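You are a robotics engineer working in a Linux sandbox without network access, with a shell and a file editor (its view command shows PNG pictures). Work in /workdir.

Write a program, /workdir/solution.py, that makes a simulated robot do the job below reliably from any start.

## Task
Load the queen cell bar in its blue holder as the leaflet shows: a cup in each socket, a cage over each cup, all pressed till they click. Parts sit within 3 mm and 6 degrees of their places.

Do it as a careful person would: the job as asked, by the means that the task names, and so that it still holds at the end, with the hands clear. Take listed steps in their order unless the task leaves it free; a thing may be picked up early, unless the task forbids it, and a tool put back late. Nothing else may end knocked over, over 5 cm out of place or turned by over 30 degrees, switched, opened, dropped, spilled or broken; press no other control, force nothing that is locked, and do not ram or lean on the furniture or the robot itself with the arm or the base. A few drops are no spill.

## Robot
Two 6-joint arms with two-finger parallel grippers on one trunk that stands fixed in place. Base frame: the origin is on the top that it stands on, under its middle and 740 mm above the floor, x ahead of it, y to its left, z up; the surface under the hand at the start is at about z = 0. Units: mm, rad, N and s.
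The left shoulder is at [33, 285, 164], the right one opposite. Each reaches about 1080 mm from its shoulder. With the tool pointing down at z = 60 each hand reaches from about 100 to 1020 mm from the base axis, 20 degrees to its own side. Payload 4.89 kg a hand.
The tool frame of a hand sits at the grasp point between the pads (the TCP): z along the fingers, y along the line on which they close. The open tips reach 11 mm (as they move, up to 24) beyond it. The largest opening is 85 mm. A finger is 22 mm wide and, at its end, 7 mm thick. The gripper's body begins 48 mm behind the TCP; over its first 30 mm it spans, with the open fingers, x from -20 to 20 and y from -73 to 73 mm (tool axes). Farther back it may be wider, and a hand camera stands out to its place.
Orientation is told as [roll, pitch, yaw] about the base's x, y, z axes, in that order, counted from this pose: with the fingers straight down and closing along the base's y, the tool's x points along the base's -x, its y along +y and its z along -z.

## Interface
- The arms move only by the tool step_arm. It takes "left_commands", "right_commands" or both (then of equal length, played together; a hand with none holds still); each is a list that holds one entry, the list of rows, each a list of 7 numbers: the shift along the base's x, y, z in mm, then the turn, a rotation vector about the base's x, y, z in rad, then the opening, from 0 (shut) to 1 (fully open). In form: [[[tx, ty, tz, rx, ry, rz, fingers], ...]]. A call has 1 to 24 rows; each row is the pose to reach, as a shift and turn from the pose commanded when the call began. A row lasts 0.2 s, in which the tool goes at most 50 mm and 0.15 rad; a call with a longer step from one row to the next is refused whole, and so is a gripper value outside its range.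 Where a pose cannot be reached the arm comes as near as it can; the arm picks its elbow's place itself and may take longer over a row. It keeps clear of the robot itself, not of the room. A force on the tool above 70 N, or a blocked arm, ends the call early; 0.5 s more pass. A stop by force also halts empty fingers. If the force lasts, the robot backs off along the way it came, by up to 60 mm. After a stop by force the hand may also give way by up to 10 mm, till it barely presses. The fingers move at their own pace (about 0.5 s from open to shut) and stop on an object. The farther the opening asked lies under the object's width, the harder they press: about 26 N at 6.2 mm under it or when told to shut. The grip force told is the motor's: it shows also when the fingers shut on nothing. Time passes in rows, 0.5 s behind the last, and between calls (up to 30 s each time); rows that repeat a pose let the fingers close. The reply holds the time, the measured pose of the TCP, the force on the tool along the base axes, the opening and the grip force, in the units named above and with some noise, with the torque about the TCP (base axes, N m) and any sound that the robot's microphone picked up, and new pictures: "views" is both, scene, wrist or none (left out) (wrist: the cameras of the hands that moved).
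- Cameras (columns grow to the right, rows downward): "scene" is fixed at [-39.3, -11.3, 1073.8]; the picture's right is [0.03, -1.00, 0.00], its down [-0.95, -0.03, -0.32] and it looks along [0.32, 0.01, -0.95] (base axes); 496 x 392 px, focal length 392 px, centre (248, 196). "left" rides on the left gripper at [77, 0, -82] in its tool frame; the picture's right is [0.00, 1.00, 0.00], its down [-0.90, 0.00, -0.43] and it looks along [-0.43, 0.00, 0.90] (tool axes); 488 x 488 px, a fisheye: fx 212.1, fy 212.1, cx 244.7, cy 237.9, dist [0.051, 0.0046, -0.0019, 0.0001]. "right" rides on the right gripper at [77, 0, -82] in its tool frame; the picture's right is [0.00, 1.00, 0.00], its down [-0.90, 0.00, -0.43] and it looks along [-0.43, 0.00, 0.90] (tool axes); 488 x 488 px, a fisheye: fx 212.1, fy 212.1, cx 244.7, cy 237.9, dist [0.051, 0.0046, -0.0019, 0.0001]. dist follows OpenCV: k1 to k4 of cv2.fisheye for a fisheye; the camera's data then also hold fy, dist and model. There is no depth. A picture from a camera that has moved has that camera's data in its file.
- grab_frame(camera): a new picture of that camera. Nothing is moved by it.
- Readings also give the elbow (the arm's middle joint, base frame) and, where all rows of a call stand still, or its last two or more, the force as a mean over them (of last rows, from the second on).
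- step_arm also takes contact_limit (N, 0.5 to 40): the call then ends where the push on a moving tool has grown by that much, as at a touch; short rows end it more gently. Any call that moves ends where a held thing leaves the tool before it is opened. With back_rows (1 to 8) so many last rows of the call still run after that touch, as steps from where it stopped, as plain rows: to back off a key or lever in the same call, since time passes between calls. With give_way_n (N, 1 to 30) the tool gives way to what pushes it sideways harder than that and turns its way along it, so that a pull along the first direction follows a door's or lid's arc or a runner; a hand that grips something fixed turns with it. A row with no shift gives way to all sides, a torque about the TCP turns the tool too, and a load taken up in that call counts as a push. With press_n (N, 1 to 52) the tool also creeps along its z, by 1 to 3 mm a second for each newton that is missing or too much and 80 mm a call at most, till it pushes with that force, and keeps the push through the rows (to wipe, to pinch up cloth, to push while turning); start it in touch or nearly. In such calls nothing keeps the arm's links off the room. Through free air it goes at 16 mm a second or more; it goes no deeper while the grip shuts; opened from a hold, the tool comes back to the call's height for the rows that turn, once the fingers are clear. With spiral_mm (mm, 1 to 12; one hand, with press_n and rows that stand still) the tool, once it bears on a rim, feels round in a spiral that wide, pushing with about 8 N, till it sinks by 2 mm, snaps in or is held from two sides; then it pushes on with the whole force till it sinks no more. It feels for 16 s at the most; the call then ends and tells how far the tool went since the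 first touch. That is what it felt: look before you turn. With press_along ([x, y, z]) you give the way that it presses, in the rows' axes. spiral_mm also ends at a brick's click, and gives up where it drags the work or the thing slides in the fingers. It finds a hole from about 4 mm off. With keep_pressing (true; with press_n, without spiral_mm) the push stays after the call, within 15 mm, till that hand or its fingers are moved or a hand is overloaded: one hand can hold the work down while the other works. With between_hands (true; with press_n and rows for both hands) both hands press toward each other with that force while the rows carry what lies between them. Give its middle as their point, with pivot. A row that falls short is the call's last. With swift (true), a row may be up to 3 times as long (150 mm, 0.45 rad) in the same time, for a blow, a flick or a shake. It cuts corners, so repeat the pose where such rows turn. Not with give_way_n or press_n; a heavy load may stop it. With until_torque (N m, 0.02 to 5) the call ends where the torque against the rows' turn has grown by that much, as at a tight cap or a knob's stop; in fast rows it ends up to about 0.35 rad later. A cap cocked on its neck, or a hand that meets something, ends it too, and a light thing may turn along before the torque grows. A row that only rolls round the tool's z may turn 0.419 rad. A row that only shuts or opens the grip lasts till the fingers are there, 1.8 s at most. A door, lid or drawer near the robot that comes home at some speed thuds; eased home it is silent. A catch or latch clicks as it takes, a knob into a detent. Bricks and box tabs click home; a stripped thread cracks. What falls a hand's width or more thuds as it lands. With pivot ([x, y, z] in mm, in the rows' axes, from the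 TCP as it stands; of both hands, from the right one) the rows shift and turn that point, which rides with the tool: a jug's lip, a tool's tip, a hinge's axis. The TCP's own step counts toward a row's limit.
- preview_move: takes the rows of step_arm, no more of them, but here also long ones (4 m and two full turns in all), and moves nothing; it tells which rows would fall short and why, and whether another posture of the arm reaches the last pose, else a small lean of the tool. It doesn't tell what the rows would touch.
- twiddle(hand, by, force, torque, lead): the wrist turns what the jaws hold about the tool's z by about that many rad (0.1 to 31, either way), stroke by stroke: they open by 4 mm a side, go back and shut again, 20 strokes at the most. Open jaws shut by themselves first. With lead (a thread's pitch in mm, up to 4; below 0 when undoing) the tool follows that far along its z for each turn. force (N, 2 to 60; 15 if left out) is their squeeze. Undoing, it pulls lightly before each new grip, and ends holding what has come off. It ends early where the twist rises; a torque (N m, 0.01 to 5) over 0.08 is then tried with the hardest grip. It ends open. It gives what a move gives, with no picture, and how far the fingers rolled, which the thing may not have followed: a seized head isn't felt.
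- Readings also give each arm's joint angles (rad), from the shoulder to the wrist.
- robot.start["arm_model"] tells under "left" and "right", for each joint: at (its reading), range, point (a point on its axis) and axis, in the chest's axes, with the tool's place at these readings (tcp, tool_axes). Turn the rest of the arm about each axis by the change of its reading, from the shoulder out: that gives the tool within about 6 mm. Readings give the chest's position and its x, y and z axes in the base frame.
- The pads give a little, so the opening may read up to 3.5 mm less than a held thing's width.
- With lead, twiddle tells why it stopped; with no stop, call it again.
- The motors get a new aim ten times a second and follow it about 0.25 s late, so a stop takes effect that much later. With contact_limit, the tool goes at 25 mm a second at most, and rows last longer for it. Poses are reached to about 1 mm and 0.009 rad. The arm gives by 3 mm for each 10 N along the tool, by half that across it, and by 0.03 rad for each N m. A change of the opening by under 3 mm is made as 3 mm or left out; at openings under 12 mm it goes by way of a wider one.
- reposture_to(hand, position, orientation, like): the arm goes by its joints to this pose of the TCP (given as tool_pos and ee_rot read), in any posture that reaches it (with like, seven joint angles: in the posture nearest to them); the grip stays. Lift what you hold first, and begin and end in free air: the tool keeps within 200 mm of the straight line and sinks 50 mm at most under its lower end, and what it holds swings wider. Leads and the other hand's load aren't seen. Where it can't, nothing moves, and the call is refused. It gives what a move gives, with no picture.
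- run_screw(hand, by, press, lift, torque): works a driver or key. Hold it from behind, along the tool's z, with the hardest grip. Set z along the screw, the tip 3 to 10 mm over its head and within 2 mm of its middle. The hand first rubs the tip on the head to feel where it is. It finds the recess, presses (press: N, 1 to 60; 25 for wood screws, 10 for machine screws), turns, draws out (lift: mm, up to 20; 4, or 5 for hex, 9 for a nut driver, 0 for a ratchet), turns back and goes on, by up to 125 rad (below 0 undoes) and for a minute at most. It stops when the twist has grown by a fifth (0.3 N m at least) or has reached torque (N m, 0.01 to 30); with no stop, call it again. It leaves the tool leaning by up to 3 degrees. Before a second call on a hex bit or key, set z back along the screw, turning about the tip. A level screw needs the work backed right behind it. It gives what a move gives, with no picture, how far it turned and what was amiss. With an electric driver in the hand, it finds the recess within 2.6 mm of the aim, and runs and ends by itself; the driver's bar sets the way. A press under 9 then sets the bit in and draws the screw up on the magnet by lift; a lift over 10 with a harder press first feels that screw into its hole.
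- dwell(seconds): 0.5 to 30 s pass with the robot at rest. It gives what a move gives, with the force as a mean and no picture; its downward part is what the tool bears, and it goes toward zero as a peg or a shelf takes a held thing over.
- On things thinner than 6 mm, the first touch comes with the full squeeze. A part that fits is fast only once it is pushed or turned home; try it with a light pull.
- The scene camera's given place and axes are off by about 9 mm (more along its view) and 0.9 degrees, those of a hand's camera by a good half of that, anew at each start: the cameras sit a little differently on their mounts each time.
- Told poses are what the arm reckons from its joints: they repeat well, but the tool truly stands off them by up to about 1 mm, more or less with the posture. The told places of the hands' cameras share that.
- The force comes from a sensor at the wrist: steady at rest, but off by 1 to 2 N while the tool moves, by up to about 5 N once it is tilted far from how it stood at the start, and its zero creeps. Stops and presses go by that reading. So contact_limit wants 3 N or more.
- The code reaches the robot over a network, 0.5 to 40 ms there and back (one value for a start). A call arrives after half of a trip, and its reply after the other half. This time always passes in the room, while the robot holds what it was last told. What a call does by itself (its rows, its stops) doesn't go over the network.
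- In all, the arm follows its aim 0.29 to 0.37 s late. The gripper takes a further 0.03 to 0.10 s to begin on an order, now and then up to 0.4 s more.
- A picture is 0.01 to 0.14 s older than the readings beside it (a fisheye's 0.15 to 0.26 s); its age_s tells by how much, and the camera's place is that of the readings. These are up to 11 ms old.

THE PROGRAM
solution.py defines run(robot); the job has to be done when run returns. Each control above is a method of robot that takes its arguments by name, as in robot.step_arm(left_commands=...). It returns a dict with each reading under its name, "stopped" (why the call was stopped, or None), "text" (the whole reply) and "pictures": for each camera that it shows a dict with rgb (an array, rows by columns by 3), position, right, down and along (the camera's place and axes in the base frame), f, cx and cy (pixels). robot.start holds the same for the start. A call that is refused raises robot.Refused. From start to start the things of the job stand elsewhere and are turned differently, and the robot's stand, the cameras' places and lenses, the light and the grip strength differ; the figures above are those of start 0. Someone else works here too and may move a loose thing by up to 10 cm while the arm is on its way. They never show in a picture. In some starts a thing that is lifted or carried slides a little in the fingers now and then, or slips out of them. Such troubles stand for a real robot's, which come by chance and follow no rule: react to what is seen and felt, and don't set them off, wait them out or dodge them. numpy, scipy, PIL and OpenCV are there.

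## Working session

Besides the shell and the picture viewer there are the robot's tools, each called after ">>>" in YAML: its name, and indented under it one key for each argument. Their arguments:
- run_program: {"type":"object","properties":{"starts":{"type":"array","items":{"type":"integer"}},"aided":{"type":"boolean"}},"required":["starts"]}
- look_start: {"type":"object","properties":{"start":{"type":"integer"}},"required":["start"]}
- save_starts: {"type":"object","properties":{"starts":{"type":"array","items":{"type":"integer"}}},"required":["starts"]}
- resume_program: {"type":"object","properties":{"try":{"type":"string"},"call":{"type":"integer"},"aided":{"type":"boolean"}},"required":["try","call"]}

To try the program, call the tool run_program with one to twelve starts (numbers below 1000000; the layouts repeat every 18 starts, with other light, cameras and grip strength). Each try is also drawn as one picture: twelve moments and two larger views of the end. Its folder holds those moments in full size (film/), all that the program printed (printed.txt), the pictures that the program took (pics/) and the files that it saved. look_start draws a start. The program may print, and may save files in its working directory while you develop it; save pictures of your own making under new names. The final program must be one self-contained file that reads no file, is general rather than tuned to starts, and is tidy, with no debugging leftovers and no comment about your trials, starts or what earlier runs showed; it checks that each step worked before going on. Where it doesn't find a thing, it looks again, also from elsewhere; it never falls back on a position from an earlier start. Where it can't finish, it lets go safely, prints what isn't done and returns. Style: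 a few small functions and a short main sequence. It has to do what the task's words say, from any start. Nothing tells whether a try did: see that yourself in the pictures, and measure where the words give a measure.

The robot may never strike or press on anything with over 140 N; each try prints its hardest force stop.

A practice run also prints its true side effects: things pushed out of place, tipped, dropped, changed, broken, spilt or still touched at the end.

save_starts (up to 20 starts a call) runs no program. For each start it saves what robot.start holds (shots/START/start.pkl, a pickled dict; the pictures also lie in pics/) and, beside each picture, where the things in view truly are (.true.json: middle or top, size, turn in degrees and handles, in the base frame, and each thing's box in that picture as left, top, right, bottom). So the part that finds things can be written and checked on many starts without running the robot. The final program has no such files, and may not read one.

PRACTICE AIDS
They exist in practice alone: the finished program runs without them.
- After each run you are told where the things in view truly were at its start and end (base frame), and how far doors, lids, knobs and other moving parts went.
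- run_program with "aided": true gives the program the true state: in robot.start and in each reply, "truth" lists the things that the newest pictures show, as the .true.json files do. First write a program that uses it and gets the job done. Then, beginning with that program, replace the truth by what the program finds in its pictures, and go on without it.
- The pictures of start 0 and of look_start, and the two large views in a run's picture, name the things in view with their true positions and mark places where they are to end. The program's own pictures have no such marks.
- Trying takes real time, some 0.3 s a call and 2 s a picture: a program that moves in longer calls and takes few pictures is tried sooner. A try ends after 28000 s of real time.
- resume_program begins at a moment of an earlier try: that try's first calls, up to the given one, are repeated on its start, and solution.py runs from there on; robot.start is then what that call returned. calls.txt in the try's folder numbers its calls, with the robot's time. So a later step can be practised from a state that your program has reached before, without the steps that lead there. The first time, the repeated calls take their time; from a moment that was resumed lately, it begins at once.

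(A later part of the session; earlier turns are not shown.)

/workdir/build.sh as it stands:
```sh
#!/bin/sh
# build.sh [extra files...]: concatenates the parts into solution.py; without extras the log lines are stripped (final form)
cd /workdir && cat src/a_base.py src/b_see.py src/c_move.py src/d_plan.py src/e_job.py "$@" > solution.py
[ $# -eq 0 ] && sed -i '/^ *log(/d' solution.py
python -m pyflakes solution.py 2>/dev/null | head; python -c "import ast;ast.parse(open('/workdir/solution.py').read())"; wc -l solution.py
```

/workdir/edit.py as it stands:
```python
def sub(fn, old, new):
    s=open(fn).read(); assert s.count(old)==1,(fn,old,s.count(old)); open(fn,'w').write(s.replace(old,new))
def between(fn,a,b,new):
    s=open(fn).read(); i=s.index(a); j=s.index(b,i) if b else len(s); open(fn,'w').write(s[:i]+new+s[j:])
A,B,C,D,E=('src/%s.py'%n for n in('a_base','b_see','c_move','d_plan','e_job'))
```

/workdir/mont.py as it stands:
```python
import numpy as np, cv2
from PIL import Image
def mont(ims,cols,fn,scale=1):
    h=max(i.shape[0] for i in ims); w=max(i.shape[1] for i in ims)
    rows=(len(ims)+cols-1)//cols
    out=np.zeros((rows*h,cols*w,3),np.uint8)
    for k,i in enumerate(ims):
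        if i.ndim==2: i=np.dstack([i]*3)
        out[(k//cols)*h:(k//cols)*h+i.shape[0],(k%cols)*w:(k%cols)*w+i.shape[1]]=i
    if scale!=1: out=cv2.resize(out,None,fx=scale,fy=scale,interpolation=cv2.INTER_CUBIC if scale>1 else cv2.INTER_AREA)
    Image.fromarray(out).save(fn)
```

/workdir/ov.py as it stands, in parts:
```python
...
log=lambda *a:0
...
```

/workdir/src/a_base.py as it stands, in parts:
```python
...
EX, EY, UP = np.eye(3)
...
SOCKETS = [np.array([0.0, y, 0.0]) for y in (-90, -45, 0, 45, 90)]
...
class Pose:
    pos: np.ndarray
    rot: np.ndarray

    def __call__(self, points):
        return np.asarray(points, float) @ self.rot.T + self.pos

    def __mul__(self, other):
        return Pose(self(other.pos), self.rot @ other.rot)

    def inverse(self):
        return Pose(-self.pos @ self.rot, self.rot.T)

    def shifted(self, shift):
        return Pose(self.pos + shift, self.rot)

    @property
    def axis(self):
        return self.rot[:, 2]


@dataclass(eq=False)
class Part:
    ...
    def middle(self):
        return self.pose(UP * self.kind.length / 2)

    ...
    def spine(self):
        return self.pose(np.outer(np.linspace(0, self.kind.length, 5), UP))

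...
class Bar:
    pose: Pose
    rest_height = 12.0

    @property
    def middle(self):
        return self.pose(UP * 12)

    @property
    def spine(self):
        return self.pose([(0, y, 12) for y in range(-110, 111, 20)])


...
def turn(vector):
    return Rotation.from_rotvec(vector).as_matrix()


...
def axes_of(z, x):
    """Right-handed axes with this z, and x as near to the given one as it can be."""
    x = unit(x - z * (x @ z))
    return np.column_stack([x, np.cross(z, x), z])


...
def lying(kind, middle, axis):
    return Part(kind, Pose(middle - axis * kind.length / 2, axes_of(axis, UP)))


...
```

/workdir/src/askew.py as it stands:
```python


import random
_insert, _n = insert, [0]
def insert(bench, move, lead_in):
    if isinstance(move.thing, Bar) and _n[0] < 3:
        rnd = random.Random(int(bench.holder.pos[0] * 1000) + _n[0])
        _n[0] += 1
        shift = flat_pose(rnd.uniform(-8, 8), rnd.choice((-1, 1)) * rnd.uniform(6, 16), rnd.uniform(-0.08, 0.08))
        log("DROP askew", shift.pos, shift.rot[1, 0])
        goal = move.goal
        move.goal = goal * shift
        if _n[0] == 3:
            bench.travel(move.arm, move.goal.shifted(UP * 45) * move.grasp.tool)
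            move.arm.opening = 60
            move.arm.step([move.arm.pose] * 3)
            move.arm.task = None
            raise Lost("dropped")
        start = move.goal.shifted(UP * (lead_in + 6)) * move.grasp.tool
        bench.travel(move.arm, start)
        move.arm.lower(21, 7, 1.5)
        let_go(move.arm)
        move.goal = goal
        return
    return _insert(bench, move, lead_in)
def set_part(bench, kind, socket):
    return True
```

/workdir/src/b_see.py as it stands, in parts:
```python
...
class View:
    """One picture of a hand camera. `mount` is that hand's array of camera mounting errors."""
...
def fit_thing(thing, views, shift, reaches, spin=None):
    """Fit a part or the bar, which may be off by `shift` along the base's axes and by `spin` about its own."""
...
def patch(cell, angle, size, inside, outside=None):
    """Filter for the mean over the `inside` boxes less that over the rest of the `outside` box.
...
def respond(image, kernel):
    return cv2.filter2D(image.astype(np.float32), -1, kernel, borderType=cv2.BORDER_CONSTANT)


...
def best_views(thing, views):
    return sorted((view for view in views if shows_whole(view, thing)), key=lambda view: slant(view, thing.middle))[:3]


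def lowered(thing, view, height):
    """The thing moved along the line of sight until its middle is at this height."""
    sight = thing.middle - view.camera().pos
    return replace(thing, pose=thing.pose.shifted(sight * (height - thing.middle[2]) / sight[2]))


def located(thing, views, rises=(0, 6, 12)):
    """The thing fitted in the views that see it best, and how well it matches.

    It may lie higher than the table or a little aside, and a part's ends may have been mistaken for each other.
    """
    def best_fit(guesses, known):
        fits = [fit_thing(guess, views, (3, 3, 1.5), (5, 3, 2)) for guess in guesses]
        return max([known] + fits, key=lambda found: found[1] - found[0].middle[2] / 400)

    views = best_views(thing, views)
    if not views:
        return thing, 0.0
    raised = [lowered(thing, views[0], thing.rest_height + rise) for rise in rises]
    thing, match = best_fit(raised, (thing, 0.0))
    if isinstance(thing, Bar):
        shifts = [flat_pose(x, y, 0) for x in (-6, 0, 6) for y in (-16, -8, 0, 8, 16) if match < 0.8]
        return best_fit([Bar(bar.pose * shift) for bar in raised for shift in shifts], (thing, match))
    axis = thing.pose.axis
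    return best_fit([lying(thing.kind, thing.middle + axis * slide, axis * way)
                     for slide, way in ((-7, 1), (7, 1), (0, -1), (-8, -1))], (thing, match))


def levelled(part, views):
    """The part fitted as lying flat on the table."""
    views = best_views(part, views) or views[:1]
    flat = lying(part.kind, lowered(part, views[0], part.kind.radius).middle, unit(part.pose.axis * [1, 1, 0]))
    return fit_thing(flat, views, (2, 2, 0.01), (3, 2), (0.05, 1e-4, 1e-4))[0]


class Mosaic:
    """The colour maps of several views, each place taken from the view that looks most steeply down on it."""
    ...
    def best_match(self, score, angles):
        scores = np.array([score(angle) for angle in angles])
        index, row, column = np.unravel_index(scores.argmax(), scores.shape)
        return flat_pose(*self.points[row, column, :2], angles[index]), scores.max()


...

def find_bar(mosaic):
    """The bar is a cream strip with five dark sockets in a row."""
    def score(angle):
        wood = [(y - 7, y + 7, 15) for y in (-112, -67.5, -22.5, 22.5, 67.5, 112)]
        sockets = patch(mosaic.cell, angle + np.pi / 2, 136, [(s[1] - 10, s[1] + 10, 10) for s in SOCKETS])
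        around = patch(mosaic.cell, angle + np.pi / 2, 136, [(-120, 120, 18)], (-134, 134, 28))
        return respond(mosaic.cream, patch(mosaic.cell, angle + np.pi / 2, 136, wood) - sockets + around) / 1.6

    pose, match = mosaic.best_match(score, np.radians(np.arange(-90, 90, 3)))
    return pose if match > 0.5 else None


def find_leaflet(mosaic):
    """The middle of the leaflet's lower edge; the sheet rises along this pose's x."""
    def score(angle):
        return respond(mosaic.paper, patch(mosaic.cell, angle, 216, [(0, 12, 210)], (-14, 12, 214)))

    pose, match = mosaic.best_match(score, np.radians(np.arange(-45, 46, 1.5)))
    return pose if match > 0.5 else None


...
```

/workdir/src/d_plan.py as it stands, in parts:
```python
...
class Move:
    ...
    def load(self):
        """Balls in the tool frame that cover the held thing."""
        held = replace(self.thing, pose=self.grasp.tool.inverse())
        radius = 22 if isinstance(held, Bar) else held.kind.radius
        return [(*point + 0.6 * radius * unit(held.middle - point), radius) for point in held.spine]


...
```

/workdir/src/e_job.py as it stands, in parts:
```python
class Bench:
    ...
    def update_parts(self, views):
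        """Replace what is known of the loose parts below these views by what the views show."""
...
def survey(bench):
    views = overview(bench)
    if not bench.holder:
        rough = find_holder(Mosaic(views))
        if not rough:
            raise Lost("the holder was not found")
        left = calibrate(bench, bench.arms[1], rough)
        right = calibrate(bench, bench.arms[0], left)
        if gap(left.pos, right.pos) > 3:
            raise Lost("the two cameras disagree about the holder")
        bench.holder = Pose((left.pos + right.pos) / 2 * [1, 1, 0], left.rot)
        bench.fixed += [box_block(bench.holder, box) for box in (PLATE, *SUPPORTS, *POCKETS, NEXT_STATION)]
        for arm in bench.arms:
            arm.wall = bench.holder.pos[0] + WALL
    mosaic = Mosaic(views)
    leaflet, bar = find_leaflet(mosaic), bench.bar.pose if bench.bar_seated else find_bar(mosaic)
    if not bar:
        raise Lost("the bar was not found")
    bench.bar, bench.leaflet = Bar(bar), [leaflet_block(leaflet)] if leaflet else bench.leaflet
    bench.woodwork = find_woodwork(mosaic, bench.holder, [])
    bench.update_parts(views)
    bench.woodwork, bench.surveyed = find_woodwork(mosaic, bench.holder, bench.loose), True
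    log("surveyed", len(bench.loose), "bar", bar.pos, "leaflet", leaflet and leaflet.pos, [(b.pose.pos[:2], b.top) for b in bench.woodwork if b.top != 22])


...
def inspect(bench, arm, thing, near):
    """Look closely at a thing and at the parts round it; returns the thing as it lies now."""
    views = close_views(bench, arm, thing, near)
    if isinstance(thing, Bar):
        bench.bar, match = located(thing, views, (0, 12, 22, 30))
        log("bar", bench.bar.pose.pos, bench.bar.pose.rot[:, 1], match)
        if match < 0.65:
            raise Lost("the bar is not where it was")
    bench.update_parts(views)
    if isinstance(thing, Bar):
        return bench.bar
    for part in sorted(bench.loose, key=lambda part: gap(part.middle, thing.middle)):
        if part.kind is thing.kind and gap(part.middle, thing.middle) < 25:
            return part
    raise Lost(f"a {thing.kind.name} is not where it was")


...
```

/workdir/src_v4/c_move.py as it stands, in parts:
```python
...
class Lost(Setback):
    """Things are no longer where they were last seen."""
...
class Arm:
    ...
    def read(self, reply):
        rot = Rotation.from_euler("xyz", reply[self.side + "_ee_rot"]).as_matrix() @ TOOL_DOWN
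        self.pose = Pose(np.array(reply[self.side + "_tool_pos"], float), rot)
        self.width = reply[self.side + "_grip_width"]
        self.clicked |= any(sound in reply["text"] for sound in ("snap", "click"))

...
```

```bash
cd /workdir && python - <<'EOF'
exec(open('edit.py').read())
between(B,'def located(','def levelled(','''def located(thing, views):
    """The thing fitted in the views that see it best, and how well it matches.

    It may lie higher than the table or a little aside, and a part's ends may have been mistaken for each other.
    """
    def best_fit(guesses, *known):
        fits = [fit_thing(guess, views, (3, 3, 1.5), (5, 3, 2)) for guess in guesses]
        return max([*known, *fits], key=lambda found: found[1] - found[0].middle[2] / 400)

    views = best_views(thing, views)
    if not views:
        return thing, 0.0
    thing, match = best_fit([lowered(thing, views[0], height) for height in thing.heights])
    if isinstance(thing, Bar):
        others = [Bar(thing.pose * Pose(EY * slide, turn(EX * tilt))) for slide in (-8, 0, 8) for tilt in (-0.07, 0, 0.07)]
    else:
        axis = thing.pose.axis
        others = [lying(thing.kind, thing.middle + axis * slide, axis * way)
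                  for slide, way in ((-7, 1), (7, 1), (0, -1), (-8, -1))]
    return best_fit(others, (thing, match))


''')
between(B,'def find_bar(','def find_leaflet(','''def find_bar(views, known=None):
    """The bar is a cream strip with five dark sockets in a row; it lies on the table or on the holder."""
    def search(height):
        def score(angle):
            wood = [(y - 7, y + 7, 15) for y in (-112, -67.5, -22.5, 22.5, 67.5, 112)]
            sockets = patch(mosaic.cell, angle + np.pi / 2, 136, [(s[1] - 10, s[1] + 10, 10) for s in SOCKETS])
            around = patch(mosaic.cell, angle + np.pi / 2, 136, [(-120, 120, 18)], (-134, 134, 28))
            return respond(mosaic.cream, patch(mosaic.cell, angle + np.pi / 2, 136, wood) - sockets + around)

        mosaic = Mosaic(views, height)
        pose, _ = mosaic.best_match(score, np.radians(np.arange(-90, 90, 3)))
        return located(Bar(pose.shifted(UP * (height - 12))), views)

    found = located(known, views) if known else (None, 0.0)
    for height in (12, 40, 26):
        if found[1] < 0.8:
            found = max(found, search(height), key=lambda item: item[1])
    log("bar", found[0].pose.pos, found[0].pose.rot[:, 1], found[1])
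    return found[0] if found[1] > 0.55 else None


''')
sub(A,'''    @property
    def rest_height(self):
        return self.kind.radius
''','''    @property
    def heights(self):
        """Heights at which its middle may be found."""
        return self.kind.radius + np.array([0, 6, 12])
''')
sub(A,'    rest_height = 12.0\n','    heights = (12, 23, 34, 44)\n')
sub(E,'''    leaflet, bar = find_leaflet(mosaic), bench.bar.pose if bench.bar_seated else find_bar(mosaic)
''','''    leaflet, bar = find_leaflet(mosaic), bench.bar if bench.bar_seated else find_bar(views, bench.bar)
''')
sub(E,'bench.bar, bench.leaflet = Bar(bar), [','bench.bar, bench.leaflet = bar, [')
sub(E,'"bar", bar.pos,','"bar", bar.pose.pos,')
between(E,'''        bench.bar, match = located(thing''','''    bench.update_parts(views)
    if isinstance''','''        bar = find_bar(views, thing)
        if not bar:
            raise Lost("the bar is not where it was")
        bench.bar = bar
''')
EOF
cat > t_bar2.py <<'EOF'
import sys,glob,pickle,re,time
exec(open('ov.py').read().split("if __name__")[0])
from multiprocessing import Pool
def groups(run,first_only):
    L=open(run+'/log.txt').read().split('\n'); out=[]; cur=[]
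    for l in L:
        if l.startswith('  shot'): cur.append(int(l.split()[1]))
        elif l.startswith('surveyed') or l.startswith('SETBACK the bar was not found'):
            out.append(cur[:8] if len(cur)==16 else cur[-8:]); cur=[]
            if first_only: break
        elif l.startswith('bar '): out.append(cur[-2:]); cur=[]
        elif l.startswith('move'): cur=[]
    return out
def one(job):
    run,ids=job
    ld=lambda i:pickle.load(open(f'{run}/shot%03d.pkl'%i,'rb'))
    S=[ld(i) for i in ids]
    last=ld(16); mounts={}
    for f in sorted(glob.glob(run+'/shot*.pkl'))[16:][::-1]:
        s=pickle.load(open(f,'rb')); mounts.setdefault(s['side'],s['mount'])
        if len(mounts)==2: break
    mounts.setdefault('left',ld(15)['mount'] if 0 else np.array(re.findall(r'\[(.*?)\]',[l for l in open(run+'/log.txt') if l.startswith('calibrated left')][0])[1].split(),float))
    mounts.setdefault('right',np.array(re.findall(r'\[(.*?)\]',[l for l in open(run+'/log.txt') if l.startswith('calibrated right')][0])[1].split(),float))
    vs=[View(s['pic'],Pose(s['p'],s['R']),s['w'],mounts[s['side']]) for s in S]
    T=[t for s in S for t in s['truth'] or [] if t['name']=='cell bar']
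    rec=[]
    globals()['log']=lambda *a: rec.append(a)
    t0=time.time(); b=find_bar(vs)
    e=rec[-1][1]+[0,0,12]-T[-1]['centre'] if T else None
    return run[5:],ids[0],len(ids),T and (T[-1]['centre'],T[-1]['yaw'],T[-1]['tilt']),e,round(rec[-1][-1],2),round(time.time()-t0,1)
if __name__=='__main__':
    jobs=[(r,g) for r in sorted(glob.glob('runs/%s*'%sys.argv[1])) for g in groups(r,len(sys.argv)>2)]
    with Pool(2) as p:
        R=list(p.imap(one,jobs))
    print(len(R),'median match',np.median([r[5] for r in R]),'time',np.mean([r[6] for r in R]))
    for r in R:
        if r[4] is None or np.linalg.norm(r[4])>2.5 or r[5]<0.8: print(*r)
EOF
python t_bar2.py 023
```

```text
68 median match 0.95 time 2.1602941176470587
023_start208 24 2 ([287.0, 77.0, 40.0], -86.0, 3) [-3.16 43.85 -1.59] 0.82 1.4
023_start208 26 8 ([287.0, 77.0, 40.0], -86.0, 3) [-3.1  43.66 -1.55] 0.85 1.8
023_start208 64 8 ([329.0, 39.0, 31.0], -152.0, 14) [ 0.66 -0.1   1.73] 0.73 5.7
023_start208 72 8 ([329.0, 39.0, 31.0], -152.0, 14) [0.23 1.07 3.06] 0.77 5.8
023_start209 22 2 ([346.0, 26.0, 40.0], -90.0, 3) [ 0.69 44.64 -2.7 ] 0.83 1.4
023_start210 24 2 ([343.0, -25.0, 39.0], -93.0, 3) [ 2.34 44.77 -2.23] 0.81 1.5
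023_start210 26 2 ([343.0, -25.0, 39.0], -93.0, 3) [ 2.24 45.28 -1.09] 0.9 1.5
023_start211 22 2 ([292.0, 74.0, 39.0], 90.0, 3) [-0.27 44.48 -1.51] 0.83 1.5
023_start212 20 2 ([339.0, 31.0, 39.0], -91.0, 3) [ 0.32 43.18 -1.68] 0.83 1.4
023_start212 22 2 ([339.0, 31.0, 39.0], -91.0, 3) [ 0.61 44.19 -1.51] 0.85 1.4
023_start212 24 2 ([346.0, 46.0, 45.0], -86.0, 0) [  2.97 -44.76   0.09] 0.81 1.4
023_start213 36 2 ([296.0, -18.0, 45.0], -94.0, 0) [ 2.75 44.87  0.63] 0.9 1.4
023_start213 38 2 ([293.0, 5.0, 40.0], -86.0, 3) [  2.72 -43.52  -1.73] 0.84 1.5
023_start213 40 2 ([293.0, 5.0, 40.0], -86.0, 3) [  2.89 -43.5   -2.18] 0.83 1.5
```

```bash
cd /workdir && python - <<'EOF'
exec(open('edit.py').read())
sub(B,'''        others = [Bar(thing.pose * Pose(EY * slide, turn(EX * tilt))) for slide in (-8, 0, 8) for tilt in (-0.07, 0, 0.07)]
''','''        others = [Bar(thing.pose * Pose(socket, turn(EX * tilt))) for socket in SOCKETS for tilt in (-0.05, 0, 0.05)]
''')
sub(B,"""It may lie higher than the table or a little aside, and a part's ends may have been mistaken for each other.""",
"""It may lie higher than the table, and a part's ends or the bar's sockets may have been mistaken for each other.""")
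sub(B,"if found[1] < 0.8:","if found[1] < 0.88:")
EOF
python t_bar2.py 023; python t_bar2.py 02[0-1] first;
```

```text
68 median match 0.96 time 2.448529411764706
023_start208 64 8 ([329.0, 39.0, 31.0], -152.0, 14) [ 0.66 -0.1   1.73] 0.73 6.0
023_start208 72 8 ([329.0, 39.0, 31.0], -152.0, 14) [-0.08  0.72  2.13] 0.75 6.5
18 median match 0.95 time 2.433333333333333
```

```bash
cd /workdir && python - <<'EOF'
exec(open('edit.py').read())
sub(B,'''    found = located(known, views) if known else (None, 0.0)
    for height in (12, 40, 26):
        if found[1] < 0.88:
            found = max(found, search(height), key=lambda item: item[1])
    log("bar", found[0].pose.pos, found[0].pose.rot[:, 1], found[1])
    return found[0] if found[1] > 0.55 else None
''','''    bar, match = located(known, views) if known else (None, 0.0)
    for height in (12, 40, 26):
        if match < 0.88:
            bar, match = max((bar, match), search(height), key=lambda found: found[1])
    log("bar", bar.pose.pos, bar.pose.rot[:, 1], match)
    if bar.spine[:, 2].max() < 16:
        bar = Bar(Pose(bar.pose.pos * [1, 1, 0], axes_of(UP, bar.pose.rot[:, 0])))
    return bar if match > 0.55 else None
''')
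EOF
./build.sh src/dev.py src/askew.py; grep -v "   part\|contact_limit\|preview\|shot \|at grasp" runs/023_start208/log.txt | sed 's/  */ /g' | cut -c1-130 | awk '/DROP/{f=1} f' | head -24
```

```text
1416 solution.py
DROP askew [5.15 9.25 0. ] 0.003974594994558427
bar [295.38 99.78 33.6 ] [-0.01 1. -0. ] 0.9977324263038548
SETBACK the bar does not sit in the holder
move right 12.0 [295.4 99.81 45.6 ] tool [-0. -0. -1.] [ 0.01 -1. 0. ] to [289.9 89.94 22. ] [-0. -0. -1.] 54
bar [295.26 99.85 32.46] [-0.01 1. -0. ] 0.9478260869565217
move right 12.0 [295.28 99.88 44.46] tool [-0. -0. -1.] [ 0.01 -1. 0. ] to [289.9 89.94 22. ] [-0. -0. -1.] 54
 gripped 36.1
DROP askew [ -3.19 -13.42 0. ] 0.07184373453277901
bar [284.92 75.96 24.61] [-0.03 1. -0.01] 0.502868068833652
SETBACK the bar is not where it was
surveyed 13 bar [288. 122. 0.] leaflet [436. 58. 0.] [(array([290., 356.]), 20), (array([ 582., -558.]), 10), (array([ 304., -170.
FALSE cup [322.77 588.97 20.48] shots 26
FALSE cup [269.32 177.06 8.5 ] shots 26
FALSE cage [ 273.23 -293.19 13.75] shots 26
SETBACK nothing can be got at
surveyed 13 bar [286. 76. 0.] leaflet [438. 62. 0.] [(array([290., 354.]), 20), (array([ 306., -168.]), 10), (array([284.77, 620.8
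FALSE cup [267.28 187.35 25.42] shots 34
FALSE cup [316.28 586.02 23.75] shots 34
FALSE cup [253.38 187.42 8.5 ] shots 34
move left 4.0 [267.28 187.35 25.42] tool [-0.04 0.84 -0.54] [-0.03 0.54 0.84] to [204.29 228.25 9.5 ] [-0.71 -0.41 -0.57] 31.0
SETBACK on a closer look there is no room for the fingers
move right -4.4 [267.29 187.63 22.91] tool [-0.28 -0.39 -0.88] [-0.22 0.92 -0.34] to [ 400. -336.5 9.5] [-0.32 -0.37 -0.87] 24.0
move right -5.4 [267.03 187.74 22.64] tool [-0.26 -0.37 -0.89] [-0.26 0.92 -0.3 ] to [ 400. -336.5 9.5] [-0.32 -0.37 -0.87] 24.0
SETBACK the fingers met something on the way down
```

>>> run_program:
  starts: [208,209,210,212]
  aided: true

```text
start 208: the program ran to its end; ended at 471 s after 225 calls; force stops 0; side effects: none; picture: runs/024_start208/film.png
truly, at the start (base frame, mm): cell bar middle [144.0, 59.0, 12.0], turned -82.0 degrees; queen cell cup middle [370.0, 220.0, 9.0], turned 15.0 degrees; roller cage middle [174.0, -171.0, 14.0], turned 125.0 degrees; queen cell cup middle [296.0, 78.0, 21.0], turned 6.0 degrees; roller cage middle [421.0, 2.0, 14.0], turned 169.0 degrees; queen cell cup middle [226.0, 4.0, 9.0], turned 161.0 degrees; roller cage middle [291.0, -276.0, 14.0], turned -100.0 degrees; queen cell cup middle [373.0, 84.0, 9.0], turned -34.0 degrees; roller cage middle [175.0, -124.0, 14.0], turned -4.0 degrees; queen cell cup middle [127.0, 215.0, 9.0], turned 27.0 degrees; roller cage middle [288.0, -311.0, 14.0], turned 1.0 degrees; cell bar leaflet middle [532.0, 69.0, 133.0], turned -84.0 degrees; cage rack middle [304.0, -169.0, 11.0], turned -93.0 degrees
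truly, at the end (base frame, mm): cell bar middle [290.0, 90.0, 34.0], turned 90.0 degrees; queen cell cup middle [370.0, 220.0, 9.0], turned 15.0 degrees; roller cage middle [174.0, -171.0, 14.0], turned 125.0 degrees; queen cell cup middle [428.0, -184.0, 9.0], turned 180.0 degrees; roller cage middle [421.0, 2.0, 14.0], turned 169.0 degrees; queen cell cup middle [226.0, 4.0, 9.0], turned 161.0 degrees; roller cage middle [291.0, -276.0, 14.0], turned -100.0 degrees; queen cell cup middle [373.0, 84.0, 9.0], turned -34.0 degrees; roller cage middle [175.0, -124.0, 14.0], turned -4.0 degrees; queen cell cup middle [127.0, 215.0, 9.0], turned 27.0 degrees; roller cage middle [288.0, -311.0, 14.0], turned 1.0 degrees; cup rack middle [290.0, 355.0, 10.0], turned -90.0 degrees; frame bottom bar middle [320.0, 675.0, 25.0], turned -90.0 degrees; frame top bar middle [260.0, 675.0, 30.0], turned -90.0 degrees; bar rest middle [290.0, 675.0, 10.0], turned -90.0 degrees
Trying again: the fingers did not close on the thing
Trying again: the bar does not sit in the holder
Trying again: the bar does not sit in the holder
Trying again: dropped
The cell bar is loaded.

start 209: the program ran to its end; ended at 405 s after 195 calls; force stops 0; side effects: none; picture: runs/024_start209/film.png
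truly, at the start (base frame, mm): cell bar middle [151.0, -53.0, 12.0], turned -90.0 degrees; queen cell cup middle [226.0, 387.0, 9.0], turned -87.0 degrees; roller cage middle [346.0, 43.0, 26.0], turned -15.0 degrees; queen cell cup middle [427.0, 224.0, 9.0], turned -105.0 degrees; roller cage middle [268.0, -103.0, 17.0], turned 54.0 degrees; queen cell cup middle [464.0, 283.0, 9.0], turned 177.0 degrees; roller cage middle [418.0, -52.0, 14.0], turned -129.0 degrees; queen cell cup middle [248.0, 220.0, 9.0], turned -60.0 degrees; roller cage middle [246.0, 40.0, 14.0], turned -4.0 degrees; queen cell cup middle [464.0, 213.0, 9.0], turned -105.0 degrees; roller cage middle [395.0, -330.0, 14.0], turned -11.0 degrees; cell bar leaflet middle [594.0, 52.0, 133.0], turned -90.0 degrees; cage rack middle [317.0, -212.0, 11.0], turned -97.0 degrees
truly, at the end (base frame, mm): cell bar middle [340.0, 40.0, 34.0], turned -90.0 degrees; queen cell cup middle [226.0, 387.0, 9.0], turned -87.0 degrees; roller cage middle [460.0, 52.0, 14.0], turned -60.0 degrees; queen cell cup middle [427.0, 224.0, 9.0], turned -105.0 degrees; roller cage middle [268.0, -103.0, 17.0], turned 55.0 degrees; queen cell cup middle [464.0, 283.0, 9.0], turned 177.0 degrees; roller cage middle [418.0, -52.0, 14.0], turned -129.0 degrees; queen cell cup middle [248.0, 220.0, 9.0], turned -60.0 degrees; roller cage middle [246.0, 40.0, 14.0], turned -4.0 degrees; queen cell cup middle [464.0, 213.0, 9.0], turned -105.0 degrees; roller cage middle [395.0, -330.0, 14.0], turned -11.0 degrees; frame bottom bar middle [370.0, 625.0, 25.0], turned -90.0 degrees; frame top bar middle [310.0, 625.0, 30.0], turned -90.0 degrees; bar rest middle [340.0, 625.0, 10.0], turned -90.0 degrees; cup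 rack middle [340.0, 305.0, 10.0], turned -90.0 degrees; cage rack middle [317.0, -212.0, 11.0], turned -97.0 degrees
Trying again: the bar does not sit in the holder
Trying again: the bar does not sit in the holder
Trying again: dropped
The cell bar is loaded.

start 210: the program ran to its end; ended at 500 s after 242 calls; force stops 0; side effects: none; picture: runs/024_start210/film.png
truly, at the start (base frame, mm): cell bar middle [230.0, -232.0, 12.0], turned -90.0 degrees; queen cell cup middle [260.0, 340.0, 9.0], turned 176.0 degrees; roller cage middle [226.0, 195.0, 14.0], turned 127.0 degrees; queen cell cup middle [158.0, -46.0, 9.0], turned 2.0 degrees; roller cage middle [319.0, -7.0, 26.0], turned -43.0 degrees; queen cell cup middle [188.0, 51.0, 9.0], turned 87.0 degrees; roller cage middle [304.0, -82.0, 26.0], turned 152.0 degrees; queen cell cup middle [418.0, 73.0, 9.0], turned -128.0 degrees; roller cage middle [358.0, -382.0, 14.0], turned -166.0 degrees; queen cell cup middle [364.0, 381.0, 9.0], turned 112.0 degrees; roller cage middle [414.0, -72.0, 20.0], turned 127.0 degrees; cell bar leaflet middle [616.0, -111.0, 133.0], turned -92.0 degrees; cup rack middle [340.0, 255.0, 10.0], turned -90.0 degrees; cage rack middle [340.0, -275.0, 11.0], turned -90.0 degrees
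truly, at the end (base frame, mm): cell bar middle [340.0, -10.0, 34.0], turned -90.0 degrees; queen cell cup middle [260.0, 340.0, 9.0], turned 176.0 degrees; roller cage middle [226.0, 195.0, 14.0], turned 127.0 degrees; queen cell cup middle [158.0, -46.0, 9.0], turned 2.0 degrees; roller cage middle [462.0, -4.0, 14.0], turned 0.0 degrees; queen cell cup middle [188.0, 51.0, 9.0], turned 87.0 degrees; roller cage middle [238.0, -6.0, 14.0], turned 0.0 degrees; queen cell cup middle [418.0, 73.0, 9.0], turned -128.0 degrees; roller cage middle [358.0, -382.0, 14.0], turned -166.0 degrees; queen cell cup middle [364.0, 381.0, 9.0], turned 112.0 degrees; roller cage middle [453.0, -156.0, 14.0], turned 180.0 degrees; frame bottom bar middle [370.0, 575.0, 25.0], turned -90.0 degrees; frame top bar middle [310.0, 575.0, 30.0], turned -90.0 degrees; bar rest middle [340.0, 575.0, 10.0], turned -90.0 degrees; cage rack middle [340.0, -275.0, 11.0], turned -90.0 degrees; cup rack middle [340.0, 255.0, 10.0], turned -90.0 degrees
Trying again: the bar does not sit in the holder
Trying again: the bar does not sit in the holder
Trying again: dropped
The cell bar is loaded.

start 212: the program ran to its end; ended at 453 s after 209 calls; force stops 0; side effects: none; picture: runs/024_start212/film.png
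truly, at the start (base frame, mm): cell bar middle [110.0, 102.0, 12.0], turned -106.0 degrees; queen cell cup middle [454.0, 105.0, 9.0], turned 68.0 degrees; roller cage middle [202.0, 34.0, 14.0], turned -40.0 degrees; queen cell cup middle [342.0, -36.0, 21.0], turned -72.0 degrees; roller cage middle [242.0, 75.0, 14.0], turned -147.0 degrees; queen cell cup middle [420.0, 170.0, 9.0], turned -22.0 degrees; roller cage middle [470.0, -127.0, 14.0], turned 6.0 degrees; queen cell cup middle [400.0, 36.0, 9.0], turned 0.0 degrees; roller cage middle [438.0, -145.0, 14.0], turned 175.0 degrees; queen cell cup middle [245.0, 277.0, 9.0], turned 38.0 degrees; roller cage middle [459.0, -198.0, 14.0], turned 13.0 degrees; cell bar leaflet middle [605.0, 165.0, 133.0], turned -96.0 degrees; cup rack middle [340.0, 305.0, 10.0], turned -90.0 degrees; cage rack middle [340.0, -225.0, 11.0], turned -90.0 degrees
truly, at the end (base frame, mm): cell bar middle [339.0, 40.0, 34.0], turned -90.0 degrees; queen cell cup middle [454.0, 105.0, 9.0], turned 68.0 degrees; roller cage middle [202.0, 34.0, 14.0], turned -40.0 degrees; queen cell cup middle [221.0, -78.0, 9.0], turned 60.0 degrees; roller cage middle [242.0, 75.0, 14.0], turned -147.0 degrees; queen cell cup middle [420.0, 170.0, 9.0], turned -22.0 degrees; roller cage middle [470.0, -127.0, 14.0], turned 6.0 degrees; queen cell cup middle [400.0, 36.0, 9.0], turned 0.0 degrees; roller cage middle [438.0, -145.0, 14.0], turned 175.0 degrees; queen cell cup middle [245.0, 277.0, 9.0], turned 38.0 degrees; roller cage middle [459.0, -198.0, 14.0], turned 13.0 degrees; frame bottom bar middle [370.0, 625.0, 25.0], turned -90.0 degrees; frame top bar middle [310.0, 625.0, 30.0], turned -90.0 degrees; bar rest middle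 [340.0, 625.0, 10.0], turned -90.0 degrees; cup rack middle [340.0, 305.0, 10.0], turned -90.0 degrees; cage rack middle [340.0, -225.0, 11.0], turned -90.0 degrees
Trying again: the bar does not sit in the holder
Trying again: the bar does not sit in the holder
Trying again: dropped
The cell bar is loaded.
```

```bash
cd /workdir && grep -v "   part\|contact_limit\|preview" runs/024_start208/log.txt | sed 's/  */ /g' | cut -c1-170 | sed -n 17,36p; ./build.sh src/dev.py; rm -rf src_v5; cp -r src src_v5
```

```text
 shot 15 right [290.5 18.2 103.9] cpu 3
calibrated right [289.88 90.03 -0.05] [ 3.81 1.47 -6.93 -0. 0. -0.01] 0.9969325153374233
bar [144.15 58.41 -0.16] [-0.14 0.99 -0. ] 0.9560439560439561
surveyed 10 bar [144.15 58.41 -0. ] leaflet [436. 56. 0.] [(array([ 304., -170.]), 10), (array([290., 354.]), 20), (array([ 524., -554.]), 10), (array([ 317., -554.]), 45
move right 9.5 [295.86 77.08 22.14] tool [ 0.02 0. -1. ] [ 0.11 -0.99 -0. ] to [ 430. -168.5 9.5] [ 0. 0. -1.] 46
 shot 16 right [266.6 142.9 75. ] cpu 35
 shot 17 right [345.2 128.1 75.1] cpu 35
move right 8.7 [296.11 77.81 20.43] tool [ 0.02 0. -1. ] [ 0.12 -0.99 0. ] to [ 430. -168.5 9.5] [ 0. 0. -1.] 46
 at grasp [ 0.21 -0.17 -0.26]
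 gripped 32.7
move left 12.0 [144.15 58.41 12. ] tool [ 0. 0. -1.] [-0.14 0.99 0. ] to [289.89 90.14 22. ] [-0. 0. -1.] 54
 shot 18 left [207.8 27.6 104.9] cpu 39
 shot 19 left [139.6 -13.3 104.7] cpu 39
bar [144.22 59.09 0.53] [-0.14 0.99 0. ] 0.9957446808510638
move left 12.0 [144.22 59.09 12. ] tool [ 0. 0. -1.] [-0.14 0.99 0. ] to [289.89 90.14 22. ] [-0. 0. -1.] 54
 at grasp [0.04 0.06 0.68]
 gripped 28.5
SETBACK the fingers did not close on the thing
move right 11.6 [144.22 59.09 12. ] tool [ 0. 0. -1.] [ 0.14 -0.99 0. ] to [289.89 90.14 22. ] [-0. 0. -1.] 54
 shot 20 right [163.5 126.8 104.8] cpu 41
1389 solution.py
```

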